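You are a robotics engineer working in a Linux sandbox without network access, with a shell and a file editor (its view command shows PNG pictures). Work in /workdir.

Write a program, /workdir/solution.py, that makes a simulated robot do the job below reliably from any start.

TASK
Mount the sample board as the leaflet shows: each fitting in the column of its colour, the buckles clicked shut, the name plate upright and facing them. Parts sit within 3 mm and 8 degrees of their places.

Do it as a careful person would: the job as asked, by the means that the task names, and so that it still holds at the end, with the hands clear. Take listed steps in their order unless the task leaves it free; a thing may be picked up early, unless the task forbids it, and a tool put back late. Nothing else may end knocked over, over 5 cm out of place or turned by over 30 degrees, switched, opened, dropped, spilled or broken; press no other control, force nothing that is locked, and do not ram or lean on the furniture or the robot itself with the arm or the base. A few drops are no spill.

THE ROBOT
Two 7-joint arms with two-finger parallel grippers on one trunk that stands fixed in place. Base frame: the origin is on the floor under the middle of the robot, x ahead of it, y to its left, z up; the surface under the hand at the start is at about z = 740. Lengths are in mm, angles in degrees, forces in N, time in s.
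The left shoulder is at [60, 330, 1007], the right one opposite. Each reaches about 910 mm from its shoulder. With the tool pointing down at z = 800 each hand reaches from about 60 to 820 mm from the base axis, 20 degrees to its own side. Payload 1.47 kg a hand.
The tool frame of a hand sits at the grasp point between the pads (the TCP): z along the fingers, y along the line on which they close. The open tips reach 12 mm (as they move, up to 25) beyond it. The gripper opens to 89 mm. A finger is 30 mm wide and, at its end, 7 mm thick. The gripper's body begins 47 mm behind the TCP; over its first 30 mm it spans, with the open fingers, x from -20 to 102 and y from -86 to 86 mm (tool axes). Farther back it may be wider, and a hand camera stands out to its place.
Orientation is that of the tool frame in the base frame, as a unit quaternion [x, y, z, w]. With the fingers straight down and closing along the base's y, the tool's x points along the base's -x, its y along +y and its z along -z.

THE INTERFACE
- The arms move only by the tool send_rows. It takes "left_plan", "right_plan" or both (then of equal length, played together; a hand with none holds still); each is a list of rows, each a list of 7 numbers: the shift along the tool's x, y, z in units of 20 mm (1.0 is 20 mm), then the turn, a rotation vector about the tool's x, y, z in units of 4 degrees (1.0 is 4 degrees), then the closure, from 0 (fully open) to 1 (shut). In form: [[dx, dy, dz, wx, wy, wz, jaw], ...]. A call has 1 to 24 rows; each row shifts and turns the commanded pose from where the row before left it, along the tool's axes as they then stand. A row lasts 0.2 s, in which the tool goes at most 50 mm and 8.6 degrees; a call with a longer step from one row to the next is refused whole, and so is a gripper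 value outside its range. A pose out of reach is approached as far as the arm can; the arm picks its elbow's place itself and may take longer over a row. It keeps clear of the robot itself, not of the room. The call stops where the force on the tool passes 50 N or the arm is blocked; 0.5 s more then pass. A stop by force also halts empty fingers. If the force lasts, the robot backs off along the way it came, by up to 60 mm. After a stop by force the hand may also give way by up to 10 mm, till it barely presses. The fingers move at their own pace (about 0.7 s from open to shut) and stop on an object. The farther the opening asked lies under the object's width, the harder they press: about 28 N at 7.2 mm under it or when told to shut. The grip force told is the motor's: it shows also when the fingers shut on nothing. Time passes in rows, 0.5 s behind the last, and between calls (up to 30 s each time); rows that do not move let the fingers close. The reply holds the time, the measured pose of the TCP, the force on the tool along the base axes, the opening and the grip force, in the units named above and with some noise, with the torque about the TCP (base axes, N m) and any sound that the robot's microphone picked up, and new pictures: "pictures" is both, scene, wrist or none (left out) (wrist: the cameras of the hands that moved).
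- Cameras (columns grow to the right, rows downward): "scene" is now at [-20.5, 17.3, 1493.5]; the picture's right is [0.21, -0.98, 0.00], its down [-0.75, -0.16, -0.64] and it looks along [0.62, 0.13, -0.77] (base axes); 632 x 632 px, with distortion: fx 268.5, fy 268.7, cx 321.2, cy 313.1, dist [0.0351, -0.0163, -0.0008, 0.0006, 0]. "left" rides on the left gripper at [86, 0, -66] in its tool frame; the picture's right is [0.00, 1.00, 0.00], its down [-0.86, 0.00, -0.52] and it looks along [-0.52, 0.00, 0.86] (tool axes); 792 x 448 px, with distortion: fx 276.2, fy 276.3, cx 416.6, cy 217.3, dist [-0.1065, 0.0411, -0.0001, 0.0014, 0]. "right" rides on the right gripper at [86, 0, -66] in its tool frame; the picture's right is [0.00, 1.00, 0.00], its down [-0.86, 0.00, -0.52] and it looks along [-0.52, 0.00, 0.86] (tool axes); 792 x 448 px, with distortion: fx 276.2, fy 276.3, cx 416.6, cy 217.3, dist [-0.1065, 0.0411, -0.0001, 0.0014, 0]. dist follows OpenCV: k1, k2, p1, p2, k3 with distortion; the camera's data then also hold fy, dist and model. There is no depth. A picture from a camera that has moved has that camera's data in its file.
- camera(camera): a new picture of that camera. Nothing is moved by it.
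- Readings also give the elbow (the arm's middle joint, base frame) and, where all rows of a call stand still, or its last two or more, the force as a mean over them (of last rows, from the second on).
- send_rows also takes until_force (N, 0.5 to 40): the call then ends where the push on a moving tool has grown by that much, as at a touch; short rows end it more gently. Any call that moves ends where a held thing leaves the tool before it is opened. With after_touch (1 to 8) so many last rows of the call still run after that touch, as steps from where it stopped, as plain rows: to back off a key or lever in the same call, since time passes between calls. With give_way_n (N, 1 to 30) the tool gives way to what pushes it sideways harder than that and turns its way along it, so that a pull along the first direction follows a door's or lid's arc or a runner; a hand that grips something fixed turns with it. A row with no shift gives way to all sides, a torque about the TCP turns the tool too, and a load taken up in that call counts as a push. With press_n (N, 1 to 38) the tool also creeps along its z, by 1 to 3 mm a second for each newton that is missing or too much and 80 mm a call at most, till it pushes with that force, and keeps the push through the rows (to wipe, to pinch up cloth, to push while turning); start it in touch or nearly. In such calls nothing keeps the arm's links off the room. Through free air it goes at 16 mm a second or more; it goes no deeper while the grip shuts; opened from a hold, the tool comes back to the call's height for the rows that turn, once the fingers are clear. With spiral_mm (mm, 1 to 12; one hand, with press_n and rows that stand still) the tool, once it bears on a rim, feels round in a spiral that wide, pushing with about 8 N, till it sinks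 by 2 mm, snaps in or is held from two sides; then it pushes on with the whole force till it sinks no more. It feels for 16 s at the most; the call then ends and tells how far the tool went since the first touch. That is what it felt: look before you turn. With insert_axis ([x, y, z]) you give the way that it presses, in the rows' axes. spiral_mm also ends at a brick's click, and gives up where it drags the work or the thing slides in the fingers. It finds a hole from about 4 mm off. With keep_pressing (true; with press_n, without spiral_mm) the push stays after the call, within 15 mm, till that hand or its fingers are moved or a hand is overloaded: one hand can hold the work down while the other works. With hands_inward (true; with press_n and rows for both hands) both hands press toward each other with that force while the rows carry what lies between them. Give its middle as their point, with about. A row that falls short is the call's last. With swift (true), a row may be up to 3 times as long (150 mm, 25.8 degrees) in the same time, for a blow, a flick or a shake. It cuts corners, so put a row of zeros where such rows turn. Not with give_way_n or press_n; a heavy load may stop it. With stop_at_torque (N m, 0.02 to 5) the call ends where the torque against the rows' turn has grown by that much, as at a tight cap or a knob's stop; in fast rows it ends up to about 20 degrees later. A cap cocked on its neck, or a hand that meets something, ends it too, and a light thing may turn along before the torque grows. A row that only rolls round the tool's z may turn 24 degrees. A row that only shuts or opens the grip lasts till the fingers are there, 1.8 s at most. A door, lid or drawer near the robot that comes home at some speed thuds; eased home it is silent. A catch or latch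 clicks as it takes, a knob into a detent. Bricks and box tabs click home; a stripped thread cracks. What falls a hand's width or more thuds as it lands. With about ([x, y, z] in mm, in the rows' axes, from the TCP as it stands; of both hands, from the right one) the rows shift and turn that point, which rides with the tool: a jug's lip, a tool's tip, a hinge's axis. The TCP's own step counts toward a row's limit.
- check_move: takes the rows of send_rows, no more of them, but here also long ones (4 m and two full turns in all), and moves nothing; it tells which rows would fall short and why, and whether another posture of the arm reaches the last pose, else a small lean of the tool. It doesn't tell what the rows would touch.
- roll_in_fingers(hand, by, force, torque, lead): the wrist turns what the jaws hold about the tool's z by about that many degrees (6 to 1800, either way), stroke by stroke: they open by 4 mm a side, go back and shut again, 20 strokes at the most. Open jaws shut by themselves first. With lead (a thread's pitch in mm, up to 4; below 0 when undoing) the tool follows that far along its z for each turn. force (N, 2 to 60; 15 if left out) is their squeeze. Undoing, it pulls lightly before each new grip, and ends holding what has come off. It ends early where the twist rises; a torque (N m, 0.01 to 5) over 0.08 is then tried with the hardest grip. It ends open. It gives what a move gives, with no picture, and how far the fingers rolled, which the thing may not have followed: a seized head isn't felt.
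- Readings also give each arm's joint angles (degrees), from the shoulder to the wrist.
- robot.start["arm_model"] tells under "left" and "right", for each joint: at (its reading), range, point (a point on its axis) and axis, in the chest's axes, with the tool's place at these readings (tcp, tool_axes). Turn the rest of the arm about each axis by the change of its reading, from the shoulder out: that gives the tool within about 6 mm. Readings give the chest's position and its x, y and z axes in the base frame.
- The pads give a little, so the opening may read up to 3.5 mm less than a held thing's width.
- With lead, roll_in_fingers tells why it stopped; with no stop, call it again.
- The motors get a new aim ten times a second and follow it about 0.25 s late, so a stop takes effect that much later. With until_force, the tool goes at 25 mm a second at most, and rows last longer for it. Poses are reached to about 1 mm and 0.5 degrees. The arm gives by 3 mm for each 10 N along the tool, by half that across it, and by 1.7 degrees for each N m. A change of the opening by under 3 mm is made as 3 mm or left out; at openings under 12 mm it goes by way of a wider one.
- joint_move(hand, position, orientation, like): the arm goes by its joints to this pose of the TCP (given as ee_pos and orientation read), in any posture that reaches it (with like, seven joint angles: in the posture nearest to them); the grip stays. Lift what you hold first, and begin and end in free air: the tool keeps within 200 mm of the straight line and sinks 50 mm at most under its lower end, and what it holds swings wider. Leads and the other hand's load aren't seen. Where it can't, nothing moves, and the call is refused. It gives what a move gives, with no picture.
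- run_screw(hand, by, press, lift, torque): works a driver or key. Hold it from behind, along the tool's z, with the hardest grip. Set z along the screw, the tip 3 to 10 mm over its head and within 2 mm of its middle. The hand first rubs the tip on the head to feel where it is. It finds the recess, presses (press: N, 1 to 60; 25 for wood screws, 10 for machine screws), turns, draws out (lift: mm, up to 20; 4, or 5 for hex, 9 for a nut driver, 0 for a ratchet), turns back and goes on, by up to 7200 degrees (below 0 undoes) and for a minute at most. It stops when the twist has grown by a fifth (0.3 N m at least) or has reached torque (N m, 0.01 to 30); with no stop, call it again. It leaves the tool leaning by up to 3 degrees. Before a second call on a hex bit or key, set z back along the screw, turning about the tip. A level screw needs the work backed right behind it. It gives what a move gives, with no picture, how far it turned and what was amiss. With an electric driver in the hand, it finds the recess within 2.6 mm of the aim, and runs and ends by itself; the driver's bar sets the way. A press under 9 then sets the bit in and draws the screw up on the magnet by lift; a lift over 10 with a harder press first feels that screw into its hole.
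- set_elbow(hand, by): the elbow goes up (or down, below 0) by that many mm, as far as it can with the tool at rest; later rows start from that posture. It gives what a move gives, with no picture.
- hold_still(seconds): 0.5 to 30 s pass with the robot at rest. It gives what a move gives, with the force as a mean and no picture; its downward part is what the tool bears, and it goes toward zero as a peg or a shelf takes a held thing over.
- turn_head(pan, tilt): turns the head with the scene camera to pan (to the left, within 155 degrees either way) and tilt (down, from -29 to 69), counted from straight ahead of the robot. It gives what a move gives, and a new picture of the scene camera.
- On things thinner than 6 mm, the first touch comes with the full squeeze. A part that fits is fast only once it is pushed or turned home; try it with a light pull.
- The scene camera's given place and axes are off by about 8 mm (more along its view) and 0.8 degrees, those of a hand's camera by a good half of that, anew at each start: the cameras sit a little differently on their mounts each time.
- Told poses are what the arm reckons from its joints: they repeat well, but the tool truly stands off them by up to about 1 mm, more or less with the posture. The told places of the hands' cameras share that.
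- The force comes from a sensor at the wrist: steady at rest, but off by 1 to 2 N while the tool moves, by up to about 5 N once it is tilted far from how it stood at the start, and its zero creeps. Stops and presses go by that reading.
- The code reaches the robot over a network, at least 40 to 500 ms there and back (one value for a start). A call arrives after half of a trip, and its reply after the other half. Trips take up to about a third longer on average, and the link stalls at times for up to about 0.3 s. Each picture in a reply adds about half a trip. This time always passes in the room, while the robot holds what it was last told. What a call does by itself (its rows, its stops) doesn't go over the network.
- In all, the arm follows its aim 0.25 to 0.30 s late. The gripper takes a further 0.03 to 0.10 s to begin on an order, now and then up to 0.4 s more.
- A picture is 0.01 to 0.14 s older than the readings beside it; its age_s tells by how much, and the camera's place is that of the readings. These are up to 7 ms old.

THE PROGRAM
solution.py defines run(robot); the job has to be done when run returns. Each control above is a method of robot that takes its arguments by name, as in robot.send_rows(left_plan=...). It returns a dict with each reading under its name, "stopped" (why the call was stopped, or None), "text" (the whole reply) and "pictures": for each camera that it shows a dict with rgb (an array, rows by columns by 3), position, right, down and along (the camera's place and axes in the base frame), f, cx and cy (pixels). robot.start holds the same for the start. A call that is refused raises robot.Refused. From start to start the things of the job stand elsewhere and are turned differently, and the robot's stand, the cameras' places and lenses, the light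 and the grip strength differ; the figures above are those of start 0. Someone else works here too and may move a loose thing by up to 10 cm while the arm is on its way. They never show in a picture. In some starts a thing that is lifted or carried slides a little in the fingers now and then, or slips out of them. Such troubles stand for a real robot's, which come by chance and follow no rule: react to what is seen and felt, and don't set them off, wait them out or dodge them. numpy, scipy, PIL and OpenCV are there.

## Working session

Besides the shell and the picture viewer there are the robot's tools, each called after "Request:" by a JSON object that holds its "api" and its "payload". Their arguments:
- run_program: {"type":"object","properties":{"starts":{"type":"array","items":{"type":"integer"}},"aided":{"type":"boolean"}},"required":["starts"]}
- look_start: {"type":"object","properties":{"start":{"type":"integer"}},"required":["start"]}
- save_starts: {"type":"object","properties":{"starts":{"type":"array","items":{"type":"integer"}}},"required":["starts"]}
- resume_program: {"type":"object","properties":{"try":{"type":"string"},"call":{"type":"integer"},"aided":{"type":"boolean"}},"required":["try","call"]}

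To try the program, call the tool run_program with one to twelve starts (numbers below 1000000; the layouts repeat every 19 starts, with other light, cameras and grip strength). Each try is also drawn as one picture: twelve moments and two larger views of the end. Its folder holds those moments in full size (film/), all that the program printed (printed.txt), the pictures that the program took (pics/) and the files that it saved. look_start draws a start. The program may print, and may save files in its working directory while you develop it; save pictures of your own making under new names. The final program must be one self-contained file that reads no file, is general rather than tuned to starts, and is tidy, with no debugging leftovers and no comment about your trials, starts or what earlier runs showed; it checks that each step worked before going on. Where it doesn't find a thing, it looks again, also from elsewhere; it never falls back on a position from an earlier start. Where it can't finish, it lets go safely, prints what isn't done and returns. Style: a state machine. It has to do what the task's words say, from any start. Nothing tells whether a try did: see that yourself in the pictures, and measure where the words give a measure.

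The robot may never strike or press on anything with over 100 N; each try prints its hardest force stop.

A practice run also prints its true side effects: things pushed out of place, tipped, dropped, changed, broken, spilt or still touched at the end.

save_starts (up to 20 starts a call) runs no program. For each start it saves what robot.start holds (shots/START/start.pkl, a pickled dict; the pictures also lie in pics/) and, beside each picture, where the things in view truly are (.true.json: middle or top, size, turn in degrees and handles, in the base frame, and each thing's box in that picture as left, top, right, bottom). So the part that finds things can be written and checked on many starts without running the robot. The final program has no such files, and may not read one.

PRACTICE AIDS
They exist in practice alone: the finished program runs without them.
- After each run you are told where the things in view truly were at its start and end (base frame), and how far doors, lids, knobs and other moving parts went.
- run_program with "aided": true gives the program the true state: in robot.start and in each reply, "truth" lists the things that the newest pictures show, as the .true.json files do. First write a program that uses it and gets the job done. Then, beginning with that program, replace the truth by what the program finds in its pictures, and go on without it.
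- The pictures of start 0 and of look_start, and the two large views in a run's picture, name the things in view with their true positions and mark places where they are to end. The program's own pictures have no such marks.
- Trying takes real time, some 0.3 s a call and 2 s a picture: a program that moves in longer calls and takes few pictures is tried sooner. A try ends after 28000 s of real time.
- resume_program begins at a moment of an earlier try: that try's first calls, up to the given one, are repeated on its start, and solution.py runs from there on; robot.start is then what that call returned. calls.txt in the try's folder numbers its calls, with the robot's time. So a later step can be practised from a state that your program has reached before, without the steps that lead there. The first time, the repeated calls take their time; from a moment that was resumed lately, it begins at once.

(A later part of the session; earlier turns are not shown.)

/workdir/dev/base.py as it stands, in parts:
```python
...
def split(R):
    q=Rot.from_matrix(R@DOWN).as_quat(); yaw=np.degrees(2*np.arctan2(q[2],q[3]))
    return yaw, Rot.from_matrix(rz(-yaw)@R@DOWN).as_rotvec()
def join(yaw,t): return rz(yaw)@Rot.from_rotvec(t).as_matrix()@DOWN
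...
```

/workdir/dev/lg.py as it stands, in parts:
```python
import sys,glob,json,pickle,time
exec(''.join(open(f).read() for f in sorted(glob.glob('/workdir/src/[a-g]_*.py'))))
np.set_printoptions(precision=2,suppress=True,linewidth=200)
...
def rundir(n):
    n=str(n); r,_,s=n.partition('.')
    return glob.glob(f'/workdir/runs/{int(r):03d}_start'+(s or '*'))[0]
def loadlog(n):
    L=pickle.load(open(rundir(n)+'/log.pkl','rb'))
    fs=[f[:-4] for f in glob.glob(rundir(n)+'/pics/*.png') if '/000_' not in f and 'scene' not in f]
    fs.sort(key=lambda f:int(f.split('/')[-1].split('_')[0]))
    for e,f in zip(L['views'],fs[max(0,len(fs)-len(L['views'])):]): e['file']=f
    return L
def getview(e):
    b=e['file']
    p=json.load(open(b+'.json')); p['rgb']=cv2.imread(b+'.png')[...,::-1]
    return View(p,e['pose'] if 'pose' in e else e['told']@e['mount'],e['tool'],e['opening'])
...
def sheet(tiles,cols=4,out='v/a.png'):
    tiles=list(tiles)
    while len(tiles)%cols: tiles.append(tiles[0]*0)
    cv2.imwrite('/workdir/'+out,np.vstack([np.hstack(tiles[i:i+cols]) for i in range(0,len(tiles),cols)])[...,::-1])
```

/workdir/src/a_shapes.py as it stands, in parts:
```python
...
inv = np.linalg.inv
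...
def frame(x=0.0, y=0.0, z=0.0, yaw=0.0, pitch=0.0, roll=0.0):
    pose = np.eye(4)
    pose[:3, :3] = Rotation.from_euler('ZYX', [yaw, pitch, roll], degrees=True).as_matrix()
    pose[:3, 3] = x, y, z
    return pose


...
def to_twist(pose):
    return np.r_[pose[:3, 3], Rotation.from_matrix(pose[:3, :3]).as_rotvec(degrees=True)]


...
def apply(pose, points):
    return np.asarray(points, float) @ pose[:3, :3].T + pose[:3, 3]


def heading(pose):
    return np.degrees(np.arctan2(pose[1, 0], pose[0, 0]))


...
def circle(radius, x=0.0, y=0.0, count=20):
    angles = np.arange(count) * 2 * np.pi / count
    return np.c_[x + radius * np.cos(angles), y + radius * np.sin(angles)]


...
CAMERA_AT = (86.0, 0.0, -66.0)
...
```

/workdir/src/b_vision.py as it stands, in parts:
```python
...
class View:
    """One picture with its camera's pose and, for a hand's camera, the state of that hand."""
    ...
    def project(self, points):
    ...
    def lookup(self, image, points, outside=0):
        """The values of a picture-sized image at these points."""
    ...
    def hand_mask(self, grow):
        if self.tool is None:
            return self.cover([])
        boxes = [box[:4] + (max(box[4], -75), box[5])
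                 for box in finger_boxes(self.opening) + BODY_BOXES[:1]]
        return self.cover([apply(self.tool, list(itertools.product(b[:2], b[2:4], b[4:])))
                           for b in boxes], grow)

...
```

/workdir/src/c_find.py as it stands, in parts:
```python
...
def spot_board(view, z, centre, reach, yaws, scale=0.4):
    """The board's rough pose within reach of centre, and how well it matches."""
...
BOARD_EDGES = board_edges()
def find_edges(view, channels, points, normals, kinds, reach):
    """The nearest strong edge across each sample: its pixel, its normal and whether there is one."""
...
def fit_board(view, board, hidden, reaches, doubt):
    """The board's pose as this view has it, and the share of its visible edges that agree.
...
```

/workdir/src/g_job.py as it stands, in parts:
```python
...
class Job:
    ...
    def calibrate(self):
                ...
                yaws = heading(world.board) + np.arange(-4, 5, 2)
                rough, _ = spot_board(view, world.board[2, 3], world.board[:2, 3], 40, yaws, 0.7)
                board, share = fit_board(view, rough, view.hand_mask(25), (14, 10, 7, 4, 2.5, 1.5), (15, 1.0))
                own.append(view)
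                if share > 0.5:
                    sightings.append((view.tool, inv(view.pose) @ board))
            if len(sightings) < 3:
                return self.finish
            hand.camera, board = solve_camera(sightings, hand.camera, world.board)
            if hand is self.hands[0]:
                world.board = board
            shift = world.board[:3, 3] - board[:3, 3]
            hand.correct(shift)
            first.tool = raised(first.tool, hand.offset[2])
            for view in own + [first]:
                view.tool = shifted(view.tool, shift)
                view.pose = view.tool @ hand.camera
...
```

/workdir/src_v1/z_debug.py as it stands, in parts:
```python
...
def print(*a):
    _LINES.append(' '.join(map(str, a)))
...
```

Request:
{"api": "run_program", "payload": {"starts": [513,243,315,262,241,335,261,603]}}

```text
start 513: the program ran to its end; ended at 1007 s after 551 calls; force stops 0; side effects: none; picture: runs/044_start513/film.png
truly, at the start (base frame, mm): orange buckle housing middle [477.0, 431.0, 746.0], turned -107.0 degrees; orange strap slider middle [426.0, 332.0, 744.0], turned 161.0 degrees; orange strap ring middle [668.0, 524.0, 744.0], turned -119.0 degrees; orange barrel lock middle [507.0, -223.0, 755.0], turned -119.0 degrees; orange cord end middle [534.0, -317.0, 749.0], turned -10.0 degrees; purple buckle housing middle [579.0, -135.0, 746.0], turned -106.0 degrees; purple strap slider middle [737.0, 326.0, 744.0], turned 31.0 degrees; purple strap ring middle [595.0, 543.0, 744.0], turned 32.0 degrees; purple barrel lock middle [416.0, 3.0, 755.0], turned -158.0 degrees; purple cord end middle [553.0, -282.0, 749.0], turned 176.0 degrees; white buckle housing middle [528.0, 351.0,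 746.0], turned -81.0 degrees; white strap slider middle [597.0, -217.0, 744.0], turned -152.0 degrees; white strap ring middle [463.0, 551.0, 744.0], turned -149.0 degrees; white barrel lock middle [762.0, -338.0, 755.0], turned 156.0 degrees; white cord end middle [596.0, 272.0, 749.0], turned -1.0 degrees; name plate middle [736.0, -222.0, 756.0], turned 167.0 degrees
truly, at the end (base frame, mm): orange buckle housing middle [542.0, 165.0, 762.0], turned -90.0 degrees; orange strap slider middle [594.0, 165.0, 760.0], turned 91.0 degrees; orange strap ring middle [634.0, 166.0, 760.0], turned -90.0 degrees; orange barrel lock middle [680.0, 187.0, 771.0], turned -90.0 degrees; orange cord end middle [680.0, 144.0, 765.0], turned 20.0 degrees; purple buckle housing middle [542.0, 71.0, 762.0], turned -90.0 degrees; purple strap slider middle [594.0, 70.0, 760.0], turned -90.0 degrees; purple strap ring middle [636.0, 71.0, 760.0], turned -90.0 degrees; purple barrel lock middle [681.0, 92.0, 771.0], turned 89.0 degrees; purple cord end middle [679.0, 49.0, 765.0], turned -155.0 degrees; white buckle housing middle [543.0, -25.0, 762.0], turned -90.0 degrees; white strap slider middle [595.0, -24.0, 760.0], turned -90.0 degrees; white strap ring middle [636.0, -24.0, 760.0], turned -90.0 degrees; white barrel lock middle [680.0, -2.0, 771.0], turned -91.0 degrees; white cord end middle [680.0, -46.0, 765.0], turned 44.0 degrees; name plate middle [708.0, 70.0, 773.0], turned -90.0 degrees
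unmounted: [] snaps 3

start 243: the program ran to its end; ended at 43 s after 22 calls; force stops 0; side effects: none; picture: runs/044_start243/film.png
truly, at the start (base frame, mm): orange buckle housing middle [531.0, 335.0, 746.0], turned -114.0 degrees; orange strap slider middle [622.0, 298.0, 744.0], turned -85.0 degrees; orange strap ring middle [605.0, 168.0, 744.0], turned 47.0 degrees; orange barrel lock middle [439.0, -315.0, 755.0], turned -165.0 degrees; orange cord end middle [423.0, -225.0, 749.0], turned -85.0 degrees; purple buckle housing middle [724.0, -226.0, 746.0], turned -90.0 degrees; purple strap slider middle [671.0, 223.0, 744.0], turned 118.0 degrees; purple strap ring middle [680.0, 292.0, 744.0], turned 127.0 degrees; purple barrel lock middle [493.0, -495.0, 755.0], turned 170.0 degrees; purple cord end middle [616.0, -254.0, 749.0], turned -163.0 degrees; white buckle housing middle [452.0, 250.0, 746.0], turned -93.0 degrees; white strap slider middle [507.0, -314.0, 744.0], turned -54.0 degrees; white strap ring middle [814.0, 416.0, 744.0], turned -160.0 degrees; white barrel lock middle [636.0, -497.0, 755.0], turned -113.0 degrees; white cord end middle [769.0, 130.0, 749.0], turned -127.0 degrees; name plate middle [832.0, -318.0, 756.0], turned -174.0 degrees
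truly, at the end (base frame, mm): orange buckle housing middle [531.0, 335.0, 746.0], turned -114.0 degrees; orange strap slider middle [622.0, 298.0, 744.0], turned -85.0 degrees; orange strap ring middle [605.0, 168.0, 744.0], turned 47.0 degrees; orange barrel lock middle [439.0, -315.0, 755.0], turned -165.0 degrees; orange cord end middle [423.0, -225.0, 749.0], turned -85.0 degrees; purple buckle housing middle [724.0, -226.0, 746.0], turned -90.0 degrees; purple strap slider middle [671.0, 223.0, 744.0], turned 118.0 degrees; purple strap ring middle [680.0, 292.0, 744.0], turned 127.0 degrees; purple barrel lock middle [493.0, -495.0, 755.0], turned 170.0 degrees; purple cord end middle [616.0, -254.0, 749.0], turned -163.0 degrees; white buckle housing middle [452.0, 250.0, 746.0], turned -93.0 degrees; white strap slider middle [507.0, -314.0, 744.0], turned -54.0 degrees; white strap ring middle [814.0, 416.0, 744.0], turned -160.0 degrees; white barrel lock middle [636.0, -497.0, 755.0], turned -113.0 degrees; white cord end middle [769.0, 130.0, 749.0], turned -127.0 degrees; name plate middle [832.0, -318.0, 756.0], turned -174.0 degrees
unmounted: ['name plate', 'white barrel lock', 'purple barrel lock', 'orange barrel lock', 'white cord end', 'purple cord end', 'orange cord end', 'white strap ring', 'purple strap ring', 'orange strap ring', 'white strap slider', 'purple strap slider', 'orange strap slider', 'white buckle housing', 'purple buckle housing', 'orange buckle housing', 'white buckle prong', 'purple buckle prong', 'orange buckle prong'] snaps 0

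start 315: the program ran to its end; ended at 947 s after 485 calls; force stops 0; side effects: none; picture: runs/044_start315/film.png
truly, at the start (base frame, mm): orange buckle housing middle [591.0, 455.0, 746.0], turned -127.0 degrees; orange strap slider middle [532.0, 350.0, 744.0], turned -3.0 degrees; orange strap ring middle [515.0, 432.0, 744.0], turned 73.0 degrees; orange barrel lock middle [355.0, -232.0, 755.0], turned 159.0 degrees; orange cord end middle [304.0, 55.0, 749.0], turned 160.0 degrees; purple buckle housing middle [484.0, -83.0, 746.0], turned -63.0 degrees; purple strap slider middle [310.0, 153.0, 744.0], turned -154.0 degrees; purple strap ring middle [352.0, 549.0, 744.0], turned 58.0 degrees; purple barrel lock middle [638.0, -130.0, 755.0], turned -162.0 degrees; purple cord end middle [472.0, -192.0, 749.0], turned 70.0 degrees; white buckle housing middle [389.0, 431.0, 746.0], turned -92.0 degrees; white strap slider middle [394.0, -283.0, 744.0], turned 168.0 degrees; white strap ring middle [612.0, 338.0, 744.0], turned 88.0 degrees; white barrel lock middle [335.0, -294.0, 755.0], turned 89.0 degrees; white cord end middle [316.0, 482.0, 749.0], turned 33.0 degrees; name plate middle [619.0, -218.0, 756.0], turned 103.0 degrees
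truly, at the end (base frame, mm): orange buckle housing middle [443.0, 215.0, 762.0], turned -90.0 degrees; orange strap slider middle [495.0, 215.0, 760.0], turned -90.0 degrees; orange strap ring middle [534.0, 214.0, 760.0], turned -90.0 degrees; orange barrel lock middle [579.0, 237.0, 771.0], turned 90.0 degrees; orange cord end middle [580.0, 193.0, 765.0], turned -170.0 degrees; purple buckle housing middle [443.0, 121.0, 762.0], turned -90.0 degrees; purple strap slider middle [495.0, 120.0, 760.0], turned -90.0 degrees; purple strap ring middle [536.0, 120.0, 760.0], turned -90.0 degrees; purple barrel lock middle [579.0, 142.0, 771.0], turned -93.0 degrees; purple cord end middle [580.0, 98.0, 765.0], turned 101.0 degrees; white buckle housing middle [444.0, 26.0, 762.0], turned -90.0 degrees; white strap slider middle [495.0, 25.0, 760.0], turned -90.0 degrees; white strap ring middle [536.0, 25.0, 760.0], turned -89.0 degrees; white barrel lock middle [581.0, 47.0, 771.0], turned 90.0 degrees; white cord end middle [580.0, 3.0, 765.0], turned -14.0 degrees; name plate middle [608.0, 120.0, 773.0], turned -90.0 degrees
unmounted: [] snaps 3

start 262: the program ran to its end; ended at 868 s after 540 calls; force stops 0; side effects: none; picture: runs/044_start262/film.png
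truly, at the start (base frame, mm): orange buckle housing middle [531.0, 335.0, 746.0], turned -114.0 degrees; orange strap slider middle [622.0, 298.0, 744.0], turned -85.0 degrees; orange strap ring middle [605.0, 168.0, 744.0], turned 47.0 degrees; orange barrel lock middle [439.0, -315.0, 755.0], turned -165.0 degrees; orange cord end middle [423.0, -225.0, 749.0], turned -85.0 degrees; purple buckle housing middle [724.0, -226.0, 746.0], turned -90.0 degrees; purple strap slider middle [671.0, 223.0, 744.0], turned 118.0 degrees; purple strap ring middle [680.0, 292.0, 744.0], turned 127.0 degrees; purple barrel lock middle [493.0, -495.0, 755.0], turned 170.0 degrees; purple cord end middle [616.0, -254.0, 749.0], turned -163.0 degrees; white buckle housing middle [452.0, 250.0, 746.0], turned -93.0 degrees; white strap slider middle [507.0, -314.0, 744.0], turned -54.0 degrees; white strap ring middle [814.0, 416.0, 744.0], turned -160.0 degrees; white barrel lock middle [636.0, -497.0, 755.0], turned -113.0 degrees; white cord end middle [769.0, 130.0, 749.0], turned -127.0 degrees; name plate middle [832.0, -318.0, 756.0], turned -174.0 degrees
truly, at the end (base frame, mm): orange buckle housing middle [542.0, 65.0, 762.0], turned -90.0 degrees; orange strap slider middle [594.0, 65.0, 760.0], turned -90.0 degrees; orange strap ring middle [634.0, 66.0, 760.0], turned -90.0 degrees; orange barrel lock middle [680.0, 87.0, 771.0], turned 89.0 degrees; orange cord end middle [680.0, 43.0, 765.0], turned -69.0 degrees; purple buckle housing middle [543.0, -29.0, 762.0], turned -90.0 degrees; purple strap slider middle [595.0, -29.0, 760.0], turned 90.0 degrees; purple strap ring middle [635.0, -30.0, 760.0], turned -90.0 degrees; purple barrel lock middle [680.0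, -7.0, 771.0], turned -90.0 degrees; purple cord end middle [680.0, -51.0, 765.0], turned -147.0 degrees; white buckle housing middle [543.0, -125.0, 762.0], turned -90.0 degrees; white strap slider middle [594.0, -124.0, 760.0], turned 90.0 degrees; white strap ring middle [637.0, -124.0, 760.0], turned -90.0 degrees; white barrel lock middle [680.0, -102.0, 771.0], turned 93.0 degrees; white cord end middle [680.0, -146.0, 765.0], turned -67.0 degrees; name plate middle [708.0, -29.0, 773.0], turned -90.0 degrees
unmounted: [] snaps 3

start 241: the program ran to its end; ended at 1046 s after 525 calls; force stops 0; side effects: none; picture: runs/044_start241/film.png
truly, at the start (base frame, mm): orange buckle housing middle [613.0, 249.0, 746.0], turned -116.0 degrees; orange strap slider middle [577.0, 334.0, 744.0], turned 52.0 degrees; orange strap ring middle [630.0, 321.0, 744.0], turned -110.0 degrees; orange barrel lock middle [636.0, -380.0, 755.0], turned 175.0 degrees; orange cord end middle [726.0, -356.0, 749.0], turned -129.0 degrees; purple buckle housing middle [712.0, -282.0, 746.0], turned -104.0 degrees; purple strap slider middle [788.0, 168.0, 744.0], turned 138.0 degrees; purple strap ring middle [749.0, 350.0, 744.0], turned -21.0 degrees; purple barrel lock middle [677.0, -434.0, 755.0], turned 126.0 degrees; purple cord end middle [576.0, -494.0, 749.0], turned -115.0 degrees; white buckle housing middle [465.0, 245.0, 746.0], turned -119.0 degrees; white strap slider middle [475.0, -545.0, 744.0], turned -74.0 degrees; white strap ring middle [687.0, 145.0, 744.0], turned 100.0 degrees; white barrel lock middle [638.0, -278.0, 755.0], turned -9.0 degrees; white cord end middle [550.0, 235.0, 749.0], turned 1.0 degrees; name plate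 middle [723.0, -593.0, 756.0], turned -93.0 degrees
truly, at the end (base frame, mm): orange buckle housing middle [542.0, 15.0, 762.0], turned -90.0 degrees; orange strap slider middle [593.0, 15.0, 760.0], turned -89.0 degrees; orange strap ring middle [635.0, 15.0, 760.0], turned -90.0 degrees; orange barrel lock middle [680.0, 37.0, 771.0], turned 93.0 degrees; orange cord end middle [680.0, -6.0, 765.0], turned -128.0 degrees; purple buckle housing middle [543.0, -80.0, 762.0], turned -90.0 degrees; purple strap slider middle [594.0, -80.0, 760.0], turned 90.0 degrees; purple strap ring middle [636.0, -80.0, 760.0], turned -90.0 degrees; purple barrel lock middle [680.0, -57.0, 771.0], turned -90.0 degrees; purple cord end middle [680.0, -102.0, 765.0], turned -70.0 degrees; white buckle housing middle [543.0, -175.0, 762.0], turned -90.0 degrees; white strap slider middle [595.0, -175.0, 760.0], turned 90.0 degrees; white strap ring middle [637.0, -175.0, 760.0], turned -90.0 degrees; white barrel lock middle [681.0, -153.0, 771.0], turned 89.0 degrees; white cord end middle [680.0, -196.0, 765.0], turned 61.0 degrees; name plate middle [709.0, -80.0, 773.0], turned -90.0 degrees
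unmounted: [] snaps 3

start 335: the program ran to its end; ended at 898 s after 553 calls; force stops 0; side effects: none; picture: runs/044_start335/film.png
truly, at the start (base frame, mm): orange buckle housing middle [522.0, 378.0, 746.0], turned -85.0 degrees; orange strap slider middle [511.0, 547.0, 744.0], turned -168.0 degrees; orange strap ring middle [505.0, 440.0, 744.0], turned 31.0 degrees; orange barrel lock middle [618.0, -80.0, 755.0], turned -25.0 degrees; orange cord end middle [350.0, -150.0, 749.0], turned -96.0 degrees; purple buckle housing middle [460.0, -137.0, 746.0], turned -110.0 degrees; purple strap slider middle [338.0, 551.0, 744.0], turned 173.0 degrees; purple strap ring middle [479.0, 281.0, 744.0], turned -60.0 degrees; purple barrel lock middle [487.0, -277.0, 755.0], turned -24.0 degrees; purple cord end middle [613.0, -284.0, 749.0], turned 65.0 degrees; white buckle housing middle [301.0, 398.0, 746.0], turned -104.0 degrees; white strap slider middle [533.0, -420.0, 744.0], turned -126.0 degrees; white strap ring middle [632.0, 469.0, 744.0], turned -139.0 degrees; white barrel lock middle [295.0, -238.0, 755.0], turned -56.0 degrees; white cord end middle [408.0, 333.0, 749.0], turned 132.0 degrees; name plate middle [586.0, -180.0, 756.0], turned -70.0 degrees
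truly, at the end (base frame, mm): orange buckle housing middle [393.0, 166.0, 762.0], turned -90.0 degrees; orange strap slider middle [445.0, 166.0, 760.0], turned 90.0 degrees; orange strap ring middle [485.0, 165.0, 760.0], turned -90.0 degrees; orange barrel lock middle [530.0, 187.0, 771.0], turned 92.0 degrees; orange cord end middle [530.0, 144.0, 765.0], turned -42.0 degrees; purple buckle housing middle [393.0, 71.0, 762.0], turned -90.0 degrees; purple strap slider middle [443.0, 71.0, 760.0], turned 90.0 degrees; purple strap ring middle [486.0, 70.0, 760.0], turned -90.0 degrees; purple barrel lock middle [530.0, 93.0, 771.0], turned 90.0 degrees; purple cord end middle [530.0, 49.0, 765.0], turned 96.0 degrees; white buckle housing middle [394.0, -25.0, 762.0], turned -90.0 degrees; white strap slider middle [444.0, -24.0, 760.0], turned -90.0 degrees; white strap ring middle [486.0, -25.0, 760.0], turned -89.0 degrees; white barrel lock middle [530.0, -2.0, 771.0], turned 90.0 degrees; white cord end middle [530.0, -47.0, 765.0], turned 104.0 degrees; name plate middle [558.0, 71.0, 773.0], turned -90.0 degrees
unmounted: [] snaps 3

start 261: the program ran to its end; ended at 1075 s after 606 calls; force stops 0; side effects: none; picture: runs/044_start261/film.png
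truly, at the start (base frame, mm): orange buckle housing middle [457.0, 487.0, 746.0], turned -110.0 degrees; orange strap slider middle [565.0, 288.0, 744.0], turned -90.0 degrees; orange strap ring middle [644.0, 356.0, 744.0], turned 148.0 degrees; orange barrel lock middle [392.0, -352.0, 755.0], turned -103.0 degrees; orange cord end middle [350.0, -107.0, 749.0], turned 26.0 degrees; purple buckle housing middle [427.0, -139.0, 746.0], turned -101.0 degrees; purple strap slider middle [313.0, 150.0, 744.0], turned -173.0 degrees; purple strap ring middle [431.0, 423.0, 744.0], turned -44.0 degrees; purple barrel lock middle [522.0, -372.0, 755.0], turned -122.0 degrees; purple cord end middle [296.0, -118.0, 749.0], turned -12.0 degrees; white buckle housing middle [342.0, 433.0, 746.0], turned -104.0 degrees; white strap slider middle [469.0, -414.0, 744.0], turned -7.0 degrees; white strap ring middle [629.0, 259.0, 744.0], turned 1.0 degrees; white barrel lock middle [432.0, -233.0, 755.0], turned -161.0 degrees; white cord end middle [323.0, 284.0, 749.0], turned 95.0 degrees; name plate middle [657.0, -68.0, 756.0], turned -85.0 degrees
truly, at the end (base frame, mm): orange buckle housing middle [442.0, 165.0, 762.0], turned -89.0 degrees; orange strap slider middle [493.0, 164.0, 760.0], turned 91.0 degrees; orange strap ring middle [534.0, 165.0, 760.0], turned -90.0 degrees; orange barrel lock middle [580.0, 187.0, 771.0], turned -87.0 degrees; orange cord end middle [580.0, 143.0, 765.0], turned 101.0 degrees; purple buckle housing middle [443.0, 71.0, 762.0], turned -89.0 degrees; purple strap slider middle [493.0, 70.0, 760.0], turned 91.0 degrees; purple strap ring middle [536.0, 69.0, 760.0], turned -90.0 degrees; purple barrel lock middle [580.0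, 92.0, 771.0], turned -88.0 degrees; purple cord end middle [580.0, 48.0, 765.0], turned -41.0 degrees; white buckle housing middle [443.0, -25.0, 762.0], turned -90.0 degrees; white strap slider middle [493.0, -25.0, 760.0], turned 91.0 degrees; white strap ring middle [536.0, -25.0, 760.0], turned -89.0 degrees; white barrel lock middle [580.0, -3.0, 771.0], turned -91.0 degrees; white cord end middle [579.0, -47.0, 765.0], turned 61.0 degrees; name plate middle [608.0, 70.0, 773.0], turned -90.0 degrees
unmounted: [] snaps 3

start 603: the program ran to its end; ended at 882 s after 495 calls; force stops 0; side effects: none; picture: runs/044_start603/film.png
truly, at the start (base frame, mm): orange buckle housing middle [457.0, 487.0, 746.0], turned -110.0 degrees; orange strap slider middle [564.0, 288.0, 744.0], turned -90.0 degrees; orange strap ring middle [644.0, 357.0, 744.0], turned 148.0 degrees; orange barrel lock middle [392.0, -352.0, 755.0], turned -103.0 degrees; orange cord end middle [350.0, -107.0, 749.0], turned 26.0 degrees; purple buckle housing middle [427.0, -138.0, 746.0], turned -101.0 degrees; purple strap slider middle [313.0, 150.0, 744.0], turned -173.0 degrees; purple strap ring middle [431.0, 424.0, 744.0], turned -44.0 degrees; purple barrel lock middle [522.0, -372.0, 755.0], turned -122.0 degrees; purple cord end middle [296.0, -117.0, 749.0], turned -12.0 degrees; white buckle housing middle [342.0, 433.0, 746.0], turned -104.0 degrees; white strap slider middle [470.0, -414.0, 744.0], turned -7.0 degrees; white strap ring middle [629.0, 260.0, 744.0], turned 1.0 degrees; white barrel lock middle [432.0, -233.0, 755.0], turned -161.0 degrees; white cord end middle [323.0, 284.0, 749.0], turned 95.0 degrees; name plate middle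 [657.0, -68.0, 756.0], turned -85.0 degrees
truly, at the end (base frame, mm): orange buckle housing middle [444.0, 166.0, 762.0], turned -90.0 degrees; orange strap slider middle [494.0, 165.0, 760.0], turned 90.0 degrees; orange strap ring middle [534.0, 165.0, 760.0], turned -90.0 degrees; orange barrel lock middle [580.0, 187.0, 771.0], turned -90.0 degrees; orange cord end middle [580.0, 143.0, 765.0], turned 71.0 degrees; purple buckle housing middle [443.0, 71.0, 762.0], turned -90.0 degrees; purple strap slider middle [494.0, 71.0, 760.0], turned 91.0 degrees; purple strap ring middle [536.0, 70.0, 760.0], turned -90.0 degrees; purple barrel lock middle [580.0, 93.0, 771.0], turned -90.0 degrees; purple cord end middle [581.0, 48.0, 765.0], turned 19.0 degrees; white buckle housing middle [444.0, -25.0, 762.0], turned -90.0 degrees; white strap slider middle [494.0, -24.0, 760.0], turned 90.0 degrees; white strap ring middle [537.0, -25.0, 760.0], turned -90.0 degrees; white barrel lock middle [580.0, -3.0, 771.0], turned -90.0 degrees; white cord end middle [580.0, -47.0, 765.0], turned 65.0 degrees; name plate middle [608.0, 70.0, 773.0], turned -90.0 degrees
unmounted: [] snaps 3
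```

```bash
cd /workdir && cut -c1-200 runs/044_start243/log.txt; cat > /tmp/x.py <<'E'
exec(open('/workdir/dev/lg.py').read())
L=loadlog('44.243'); d=rundir('44.243')
tiles=[cv2.imread(d+'/pics/000_left.png')[...,::-1]]+[getview(e).rgb.astype(np.uint8) for e in L['views']]
sheet([cv2.resize(t,None,fx=.75,fy=.75,interpolation=cv2.INTER_AREA) for t in tiles],2)
E
python /tmp/x.py
```

```text
[0-4] t=7 cpu=0.0 clear_arms  left J=[-13, -44, -2, 156, -2, 67, -158]
[4-4] t=7 cpu=1.0 find_board  left J=[-13, -44, -2, 156, -2, 67, -158]
[4-21] t=36 cpu=1.0 calibrate  left J=[38, 46, -2, 62, 1, 72, 154]
[21-22] t=43 cpu=0.0 finish  left J=[-13, -43, -3, 156, -2, 67, -158]
```

View /workdir/v/a.png

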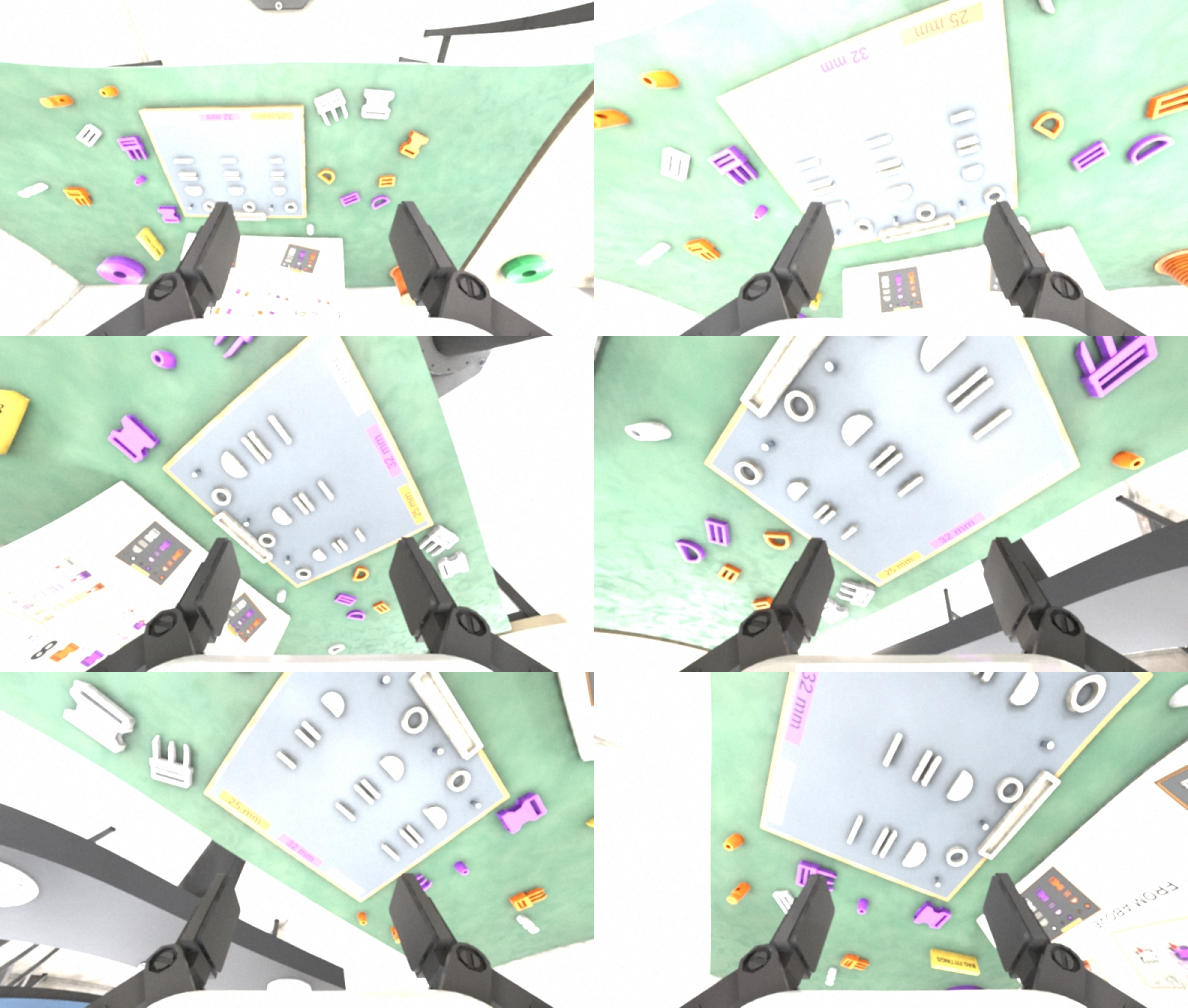

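```bash
cd /workdir && cat > /tmp/x.py <<'E'
exec(open('/workdir/dev/lg.py').read())
L=loadlog('44.243')
true=frame(587.5,-29.7,756)
for e in L['views']:
    v=getview(e); B=e['board']
    yaws = heading(B) + np.arange(-4, 5, 2)
    rough, sc = spot_board(v, B[2, 3], B[:2, 3], 40, yaws, 0.7)
    board, share = fit_board(v, rough, v.hand_mask(25), (14, 10, 7, 4, 2.5, 1.5), (15, 1.0))
    print(to_twist(B),to_twist(rough),round(sc,2),to_twist(board),round(share,2))
    pts,nrm,kinds=BOARD_EDGES; free=~v.hand_mask(25); shown=v.lookup(free,apply(board,pts),False)
    ch=np.stack([v.rgb.mean(2), v.rgb[..., 0] - v.rgb[..., 2], v.rgb.max(2)])
    P=apply(board,pts[shown]); found,across,good=find_edges(v,ch,P,nrm[shown]@board[:3,:3].T,kinds[shown],1.5)
    miss=((v.project(P)-found)*across).sum(1)
    for k in range(3):
        s=kinds[shown]==k; print('   ',k,s.sum(),'good %.2f'%good[s].mean(),'near %.2f'%(good&(abs(miss)<.6))[s].mean(),'bias %.2f'%np.median(miss[s&good]) if (s&good).any() else '')
E
python /tmp/x.py
```

```text
[587.5 -35.  756.    0.    0.    0. ] [587.5  -29.29 756.     0.     0.     0.  ] 0.38 [584.35 -28.2  758.28  -0.27   0.    -0.05] 0.26
    0 353 good 0.35 near 0.18 bias -0.48
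    1 129 good 0.89 near 0.67 bias -0.14
    2 97 good 0.02 near 0.00 bias 1.03
[587.5 -35.  756.    0.    0.    0. ] [587.5  -32.14 756.     0.     0.     0.  ] 0.66 [584.59 -32.93 756.03  -0.94   0.45  -0.14] 0.36
    0 387 good 0.50 near 0.30 bias -0.13
    1 151 good 0.81 near 0.68 bias 0.05
    2 99 good 0.07 near 0.05 bias -0.56
[587.5 -35.  756.    0.    0.    0. ] [588.93 -30.71 756.     0.     0.     0.  ] 0.58 [586.22 -31.84 754.69  -0.76  -0.2    0.21] 0.34
    0 351 good 0.48 near 0.31 bias -0.18
    1 120 good 0.78 near 0.63 bias 0.02
    2 101 good 0.03 near 0.02 bias 0.36
[587.5 -35.  756.    0.    0.    0. ] [587.5  -27.86 756.     0.     0.     0.  ] 0.58 [586.01 -30.16 755.05   0.38   0.09  -0.22] 0.27
    0 389 good 0.48 near 0.30 bias -0.37
    1 134 good 0.70 near 0.41 bias -0.37
    2 102 good 0.03 near 0.00 bias 0.81
[587.5 -35.  756.    0.    0.    0. ] [587.5  -27.86 756.     0.     0.     0.  ] 0.42 [587.11 -29.43 754.77   0.13   1.49  -0.35] 0.31
    0 406 good 0.51 near 0.30 bias -0.31
    1 118 good 0.79 near 0.37 bias 0.15
    2 59 good 0.03 near 0.02 bias -0.55
```

```bash
cd /workdir && cat > /tmp/y.py <<'E'
exec(open('/workdir/dev/lg.py').read())
def matcol(rgb):
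    r,g,b=cv2.split(cv2.GaussianBlur(rgb,(0,0),.8)+1); green=(g * g > 1.24 * r * b) & (r < 1.55 * b) & (b < 1.55 * r) & (g > 40)
    return np.median(g[green]) if green.mean()>.02 else 0
def toned(rgb,target):
    m=matcol(rgb)
    if m<=target: return rgb
    gamma=min(np.log(target/255)/np.log(min(m,250)/255),8)
    return rgb*(cv2.GaussianBlur(rgb,(0,0),.5).max(2,keepdims=True)/255)**(gamma-1)
for n in ('44.315','44.262','44.243'):
    L=loadlog(n); ms=[matcol(getview(e).rgb) for e in L['views'] if e['hand']=='left']; print(n,np.percentile(ms,[0,50,90,100]))
def show(cl):
    m=np.zeros(cl['mat'].shape+(3,),np.uint8)
    for k,c in (('field',(70,70,130)),('mat',(0,130,0)),('orange',(255,128,0)),('purple',(200,0,255)),('white',(255,255,255))): m[cl[k]]=c
    return m
tiles=[]
for i,e in enumerate(L['views']):
  for target in (255,160,130,100):
    v=getview(e); B=e['board']; v.rgb=toned(v.rgb,target).astype('f')
    yaws = heading(B) + np.arange(-4, 5, 2)
    rough, sc = spot_board(v, B[2, 3], B[:2, 3], 40, yaws, 0.7)
    board, share = fit_board(v, rough, v.hand_mask(25), (14, 10, 7, 4, 2.5, 1.5), (15, 1.0))
    print(target,round(sc,2),to_twist(board),round(share,2))
    if i in (0,1,3) and target==255: tiles+=[show(v.classes)]
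    if i in (0,1,3) and target==130: tiles+=[v.rgb.astype(np.uint8),show(v.classes)]
sheet([cv2.resize(t,None,fx=.6,fy=.6,interpolation=cv2.INTER_AREA) for t in tiles],3)
E
python /tmp/y.py
```

```text
44.315 [122.94 153.1  163.74 174.07]
44.262 [ 94.94 129.52 140.37 147.09]
44.243 [212.25 227.66 245.59 255.07]
255 0.38 [584.39 -28.25 758.42  -0.22   0.09  -0.06] 0.26
160 0.28 [584.43 -28.42 758.24  -0.15   0.02  -0.07] 0.3
130 0.28 [584.43 -28.42 758.24  -0.15   0.02  -0.07] 0.3
100 0.28 [584.43 -28.42 758.24  -0.15   0.02  -0.07] 0.3
255 0.66 [584.59 -32.93 756.03  -0.94   0.45  -0.14] 0.36
160 0.51 [585.25 -30.64 755.21  -1.21   0.32  -0.56] 0.31
130 0.43 [588.44 -30.75 752.18  -0.09   0.4    0.24] 0.3
100 0.38 [588.64 -30.61 752.32  -0.09   0.42   0.2 ] 0.32
255 0.58 [586.22 -31.84 754.69  -0.76  -0.2    0.21] 0.34
160 0.38 [586.87 -29.03 753.36  -1.13   0.05  -0.15] 0.3
130 0.33 [586.83 -29.28 753.61  -1.     0.12  -0.09] 0.29
100 0.31 [586.82 -29.39 753.68  -0.96   0.13  -0.07] 0.29
255 0.58 [586.01 -30.16 755.05   0.38   0.09  -0.22] 0.27
160 0.48 [586.16 -30.3  755.16   0.5    0.19  -0.23] 0.3
130 0.42 [586.21 -30.31 755.16   0.52   0.25  -0.22] 0.31
100 0.36 [586.28 -30.29 755.11   0.53   0.32  -0.21] 0.34
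255 0.42 [587.11 -29.43 754.77   0.13   1.49  -0.35] 0.31
160 0.38 [587.36 -30.91 755.     0.45   1.8   -0.33] 0.31
130 0.34 [587.39 -30.89 754.98   0.44   1.79  -0.34] 0.32
100 0.3 [587.42 -30.86 754.99   0.41   1.78  -0.33] 0.32
```

View /workdir/v/a.png

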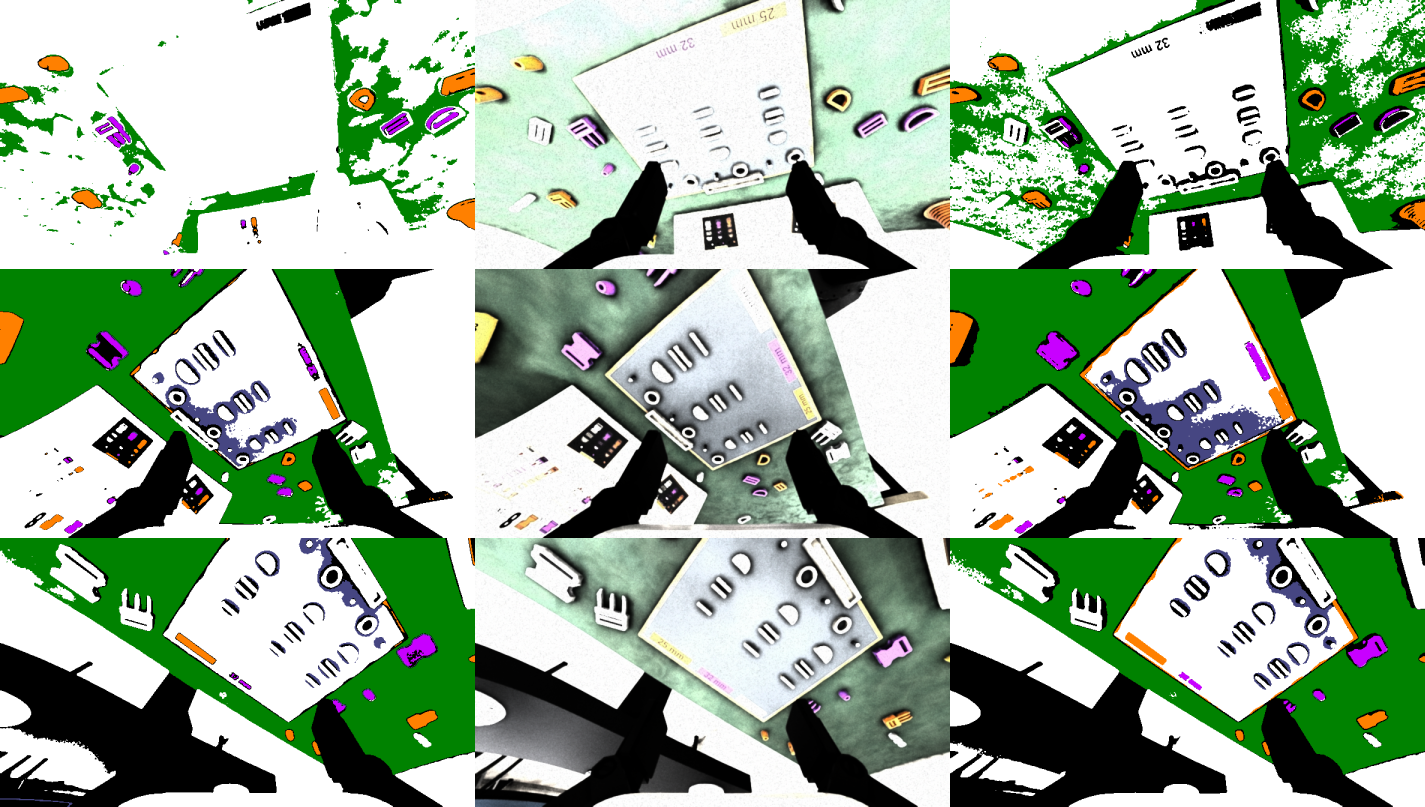

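```bash
cd /workdir && cat > /tmp/z.py <<'E'
src=''.join(open(f).read() for f in sorted(__import__('glob').glob('/workdir/src/[a-g]_*.py')))
exec(open('/workdir/dev/lg.py').read())
def variant(*subs):
    s=src
    for a,b in subs: assert a in s,a; s=s.replace(a,b)
    g={'note':lambda *a:g.__setitem__('last',a)}; exec(s,g); return g
C=("rgb.max(2)])","2 * rgb.max(2) - rgb.min(2)])")
V={'old':variant(),'chroma':variant(C)}
for n in ['44.243','44.315','44.513','44.241','44.335','42.510','42.511','42.512','42.514','42.515','42.517','42.519']:
  L=loadlog(n)
  for hand in ('left','right'):
    es=[e for e in L['views'] if e['state']=='calibrate' and e['hand']==hand]
    if not es: continue
    out=''
    pre=[]
    for e in es:
        p=json.load(open(e['file']+'.json')); p['rgb']=cv2.imread(e['file']+'.png')[...,::-1]
        mount=np.eye(4); mount[:3,:3]=np.array([[0,1,0],[-.857,0,-.515],[-.515,0,.857]]).T; mount[:3,3]=CAMERA_AT
        p0=json.load(open(rundir(n)+f'/pics/000_{hand}.json'))
        v=View(p,e['pose'],e['tool'],e['opening']); B=e['board']
        rough,_=spot_board(v,B[2,3],B[:2,3],40,heading(B)+np.arange(-4,5,2),0.7); pre.append((v,rough))
    for name,g in V.items():
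        S=[];sh=[]
        for v,rough in pre:
            b,s=g['fit_board'](v,rough,v.hand_mask(25),(14,10,7,4,2.5,1.5),(15,1.0)); S.append((v.tool,inv(v.pose)@b)); sh.append(s)
        cam,b=g['solve_camera'](S,inv(v.tool)@v.pose,B)
        out+=f" | {name} share {np.min(sh):.2f}-{np.mean(sh):.2f} rms {g['last'][2]:.2f} b {to_twist(b)[[0,1,5]]}"
    print(n,hand[0],out)
E
python /tmp/z.py
```

```text
44.243 l  | old share 0.26-0.31 rms 4.07 b [587.03 -28.31   2.03] | chroma share 0.27-0.30 rms 4.84 b [586.02 -28.     2.31]
44.315 l  | old share 0.77-0.85 rms 0.79 b [487.42 120.12   0.38] | chroma share 0.77-0.85 rms 0.76 b [487.41 120.13   0.37]
44.315 r  | old share 0.87-0.92 rms 0.51 b [487.65 120.05   0.18] | chroma share 0.87-0.92 rms 0.52 b [487.63 120.06   0.19]
44.513 l  | old share 0.86-0.89 rms 1.73 b [587.63  70.42   0.46] | chroma share 0.87-0.89 rms 1.74 b [587.61  70.41   0.47]
44.513 r  | old share 0.92-0.94 rms 0.59 b [587.34  70.5    0.2 ] | chroma share 0.91-0.94 rms 0.61 b [587.31  70.49   0.21]
44.241 l  | old share 0.81-0.87 rms 0.71 b [587.43 -79.65   0.34] | chroma share 0.81-0.87 rms 0.72 b [587.4  -79.65   0.35]
44.241 r  | old share 0.86-0.90 rms 1.21 b [587.74 -79.35   0.23] | chroma share 0.86-0.90 rms 1.23 b [587.72 -79.36   0.23]
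44.335 l  | old share 0.89-0.93 rms 0.51 b [437.09  69.95   0.32] | chroma share 0.88-0.93 rms 0.51 b [437.07  69.96   0.33]
44.335 r  | old share 0.78-0.86 rms 0.69 b [437.24  70.22   0.23] | chroma share 0.78-0.87 rms 0.69 b [437.23  70.2    0.24]
42.510 l  | old share 0.91-0.93 rms 0.93 b [437.27  19.43  -0.06] | chroma share 0.91-0.93 rms 0.95 b [437.24  19.43  -0.06]
42.510 r  | old share 0.87-0.91 rms 0.72 b [437.57  20.    -0.14] | chroma share 0.88-0.92 rms 0.75 b [437.53  20.01  -0.13]
42.511 l  | old share 0.90-0.94 rms 0.64 b [536.99  70.25   0.37] | chroma share 0.90-0.94 rms 0.64 b [536.98  70.25   0.37]
42.511 r  | old share 0.88-0.93 rms 0.64 b [537.31  70.4    0.04] | chroma share 0.88-0.93 rms 0.63 b [537.29  70.39   0.05]
42.512 l  | old share 0.91-0.94 rms 0.78 b [537.39  69.83   0.28] | chroma share 0.91-0.94 rms 0.79 b [537.38  69.83   0.29]
42.512 r  | old share 0.20-0.61 rms 10.43 b [535.39  74.33   2.47] | chroma share 0.20-0.61 rms 10.51 b [535.51  74.15   2.36]
42.514 l  | old share 0.89-0.93 rms 0.64 b [537.49 -79.46   0.25] | chroma share 0.90-0.93 rms 0.65 b [537.47 -79.44   0.26]
42.514 r  | old share 0.92-0.93 rms 0.54 b [537.26 -79.59   0.11] | chroma share 0.92-0.93 rms 0.53 b [537.25 -79.59   0.11]
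42.515 l  | old share 0.89-0.93 rms 1.46 b [587.51  70.93   0.34] | chroma share 0.89-0.93 rms 1.47 b [587.5   70.94   0.35]
42.515 r  | old share 0.91-0.93 rms 0.69 b [587.51  69.85   0.08] | chroma share 0.90-0.92 rms 0.70 b [587.49  69.85   0.09]
42.517 l  | old share 0.87-0.92 rms 1.08 b [537.81 -79.83   0.28] | chroma share 0.87-0.92 rms 1.09 b [537.8  -79.81   0.29]
42.517 r  | old share 0.89-0.92 rms 0.49 b [537.43 -79.9    0.07] | chroma share 0.89-0.92 rms 0.49 b [537.43 -79.9    0.07]
42.519 l  | old share 0.76-0.82 rms 0.70 b [437.23 120.48   0.5 ] | chroma share 0.77-0.83 rms 0.70 b [437.22 120.48   0.5 ]
42.519 r  | old share 0.87-0.92 rms 0.67 b [436.78 120.85   0.05] | chroma share 0.87-0.92 rms 0.67 b [436.77 120.86   0.06]
```

```bash
cd /workdir && grep -h "camera \[" runs/04[24]*/log.txt runs/03[45]*/log.txt | awk '{print $NF}' | sort | uniq -c; grep "camera \[" runs/042_start512/log.txt; grep -h "camera \[" runs/04[24]*/log.txt runs/03[45]*/log.txt | grep -v " 5$"; cat > /tmp/x.py <<'E'
exec(open('/workdir/dev/lg.py').read())
L=loadlog('42.512'); tiles=[]
for e in [e for e in L['views'] if e['state']=='calibrate' and e['hand']=='right']:
    v=getview(e); B=e['board']
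    yaws = heading(B) + np.arange(-4, 5, 2)
    rough, sc = spot_board(v, B[2, 3], B[:2, 3], 40, yaws, 0.7)
    board, share = fit_board(v, rough, v.hand_mask(25), (14, 10, 7, 4, 2.5, 1.5), (15, 1.0))
    print(to_twist(B),to_twist(rough),round(sc,2),to_twist(board),round(share,2))
    im=v.rgb.astype(np.uint8).copy()
    for P,c in ((rough,(0,255,255)),(board,(255,0,0))):
        for p in v.project(apply(P,BOARD_EDGES[0])): cv2.circle(im,tuple(int(a) for a in p),1,c,-1)
    if share<.5: tiles.append(im)
sheet(tiles,2)
E
python /tmp/x.py
```

```text
      1 3
      4 4
     65 5
    camera [-1.49  0.09 -2.85  0.   -0.18 -0.04 -2.61 -2.67  0.28] 0.779 5
    camera [ 1.66 -1.14 14.93  0.77 -0.16 -0.58  0.61  0.94  0.23] 0.89 3
    camera [ 1.66 -1.14 14.93  0.77 -0.16 -0.58  0.61  0.94  0.23] 0.89 3
    camera [ 1.09 -3.53  8.23 -0.56 -0.35 -0.56  2.09  0.19  0.28] 0.47 4
    camera [-0.92  0.2  -0.62 -0.35  0.66 -1.22  0.4   4.79  0.78] 1.286 4
    camera [ 0.09 -0.64  8.07  0.34  0.33 -0.56 -0.19  5.12  0.24] 0.513 4
    camera [  1.62   2.46 -10.4    0.05   0.27  -0.23   1.15  -0.17   0.04] 0.462 4
[537.39  69.83 756.     0.     0.     0.28] [533.11  78.4  756.     0.     0.     0.28] 0.55 [534.81  67.68 770.22   0.86  -0.41   0.18] 0.9
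[537.39  69.83 756.     0.     0.     0.28] [534.54  61.26 756.     0.     0.    -1.72] 0.46 [535.96  73.25 770.95  -0.45  -0.85  -0.02] 0.87
[537.39  69.83 756.     0.     0.     0.28] [527.39  78.4  756.     0.     0.     0.28] 0.53 [528.73  79.53 760.19  -0.89  -1.06   0.1 ] 0.25
[537.39  69.83 756.     0.     0.     0.28] [530.25  76.97 756.     0.     0.     0.28] 0.63 [541.29  69.06 769.49  -0.     0.76   0.12] 0.8
[537.39  69.83 756.     0.     0.     0.28] [528.82  89.83 756.     0.     0.     0.28] 0.5 [530.88  83.89 760.12   0.38   0.23   0.44] 0.2
```

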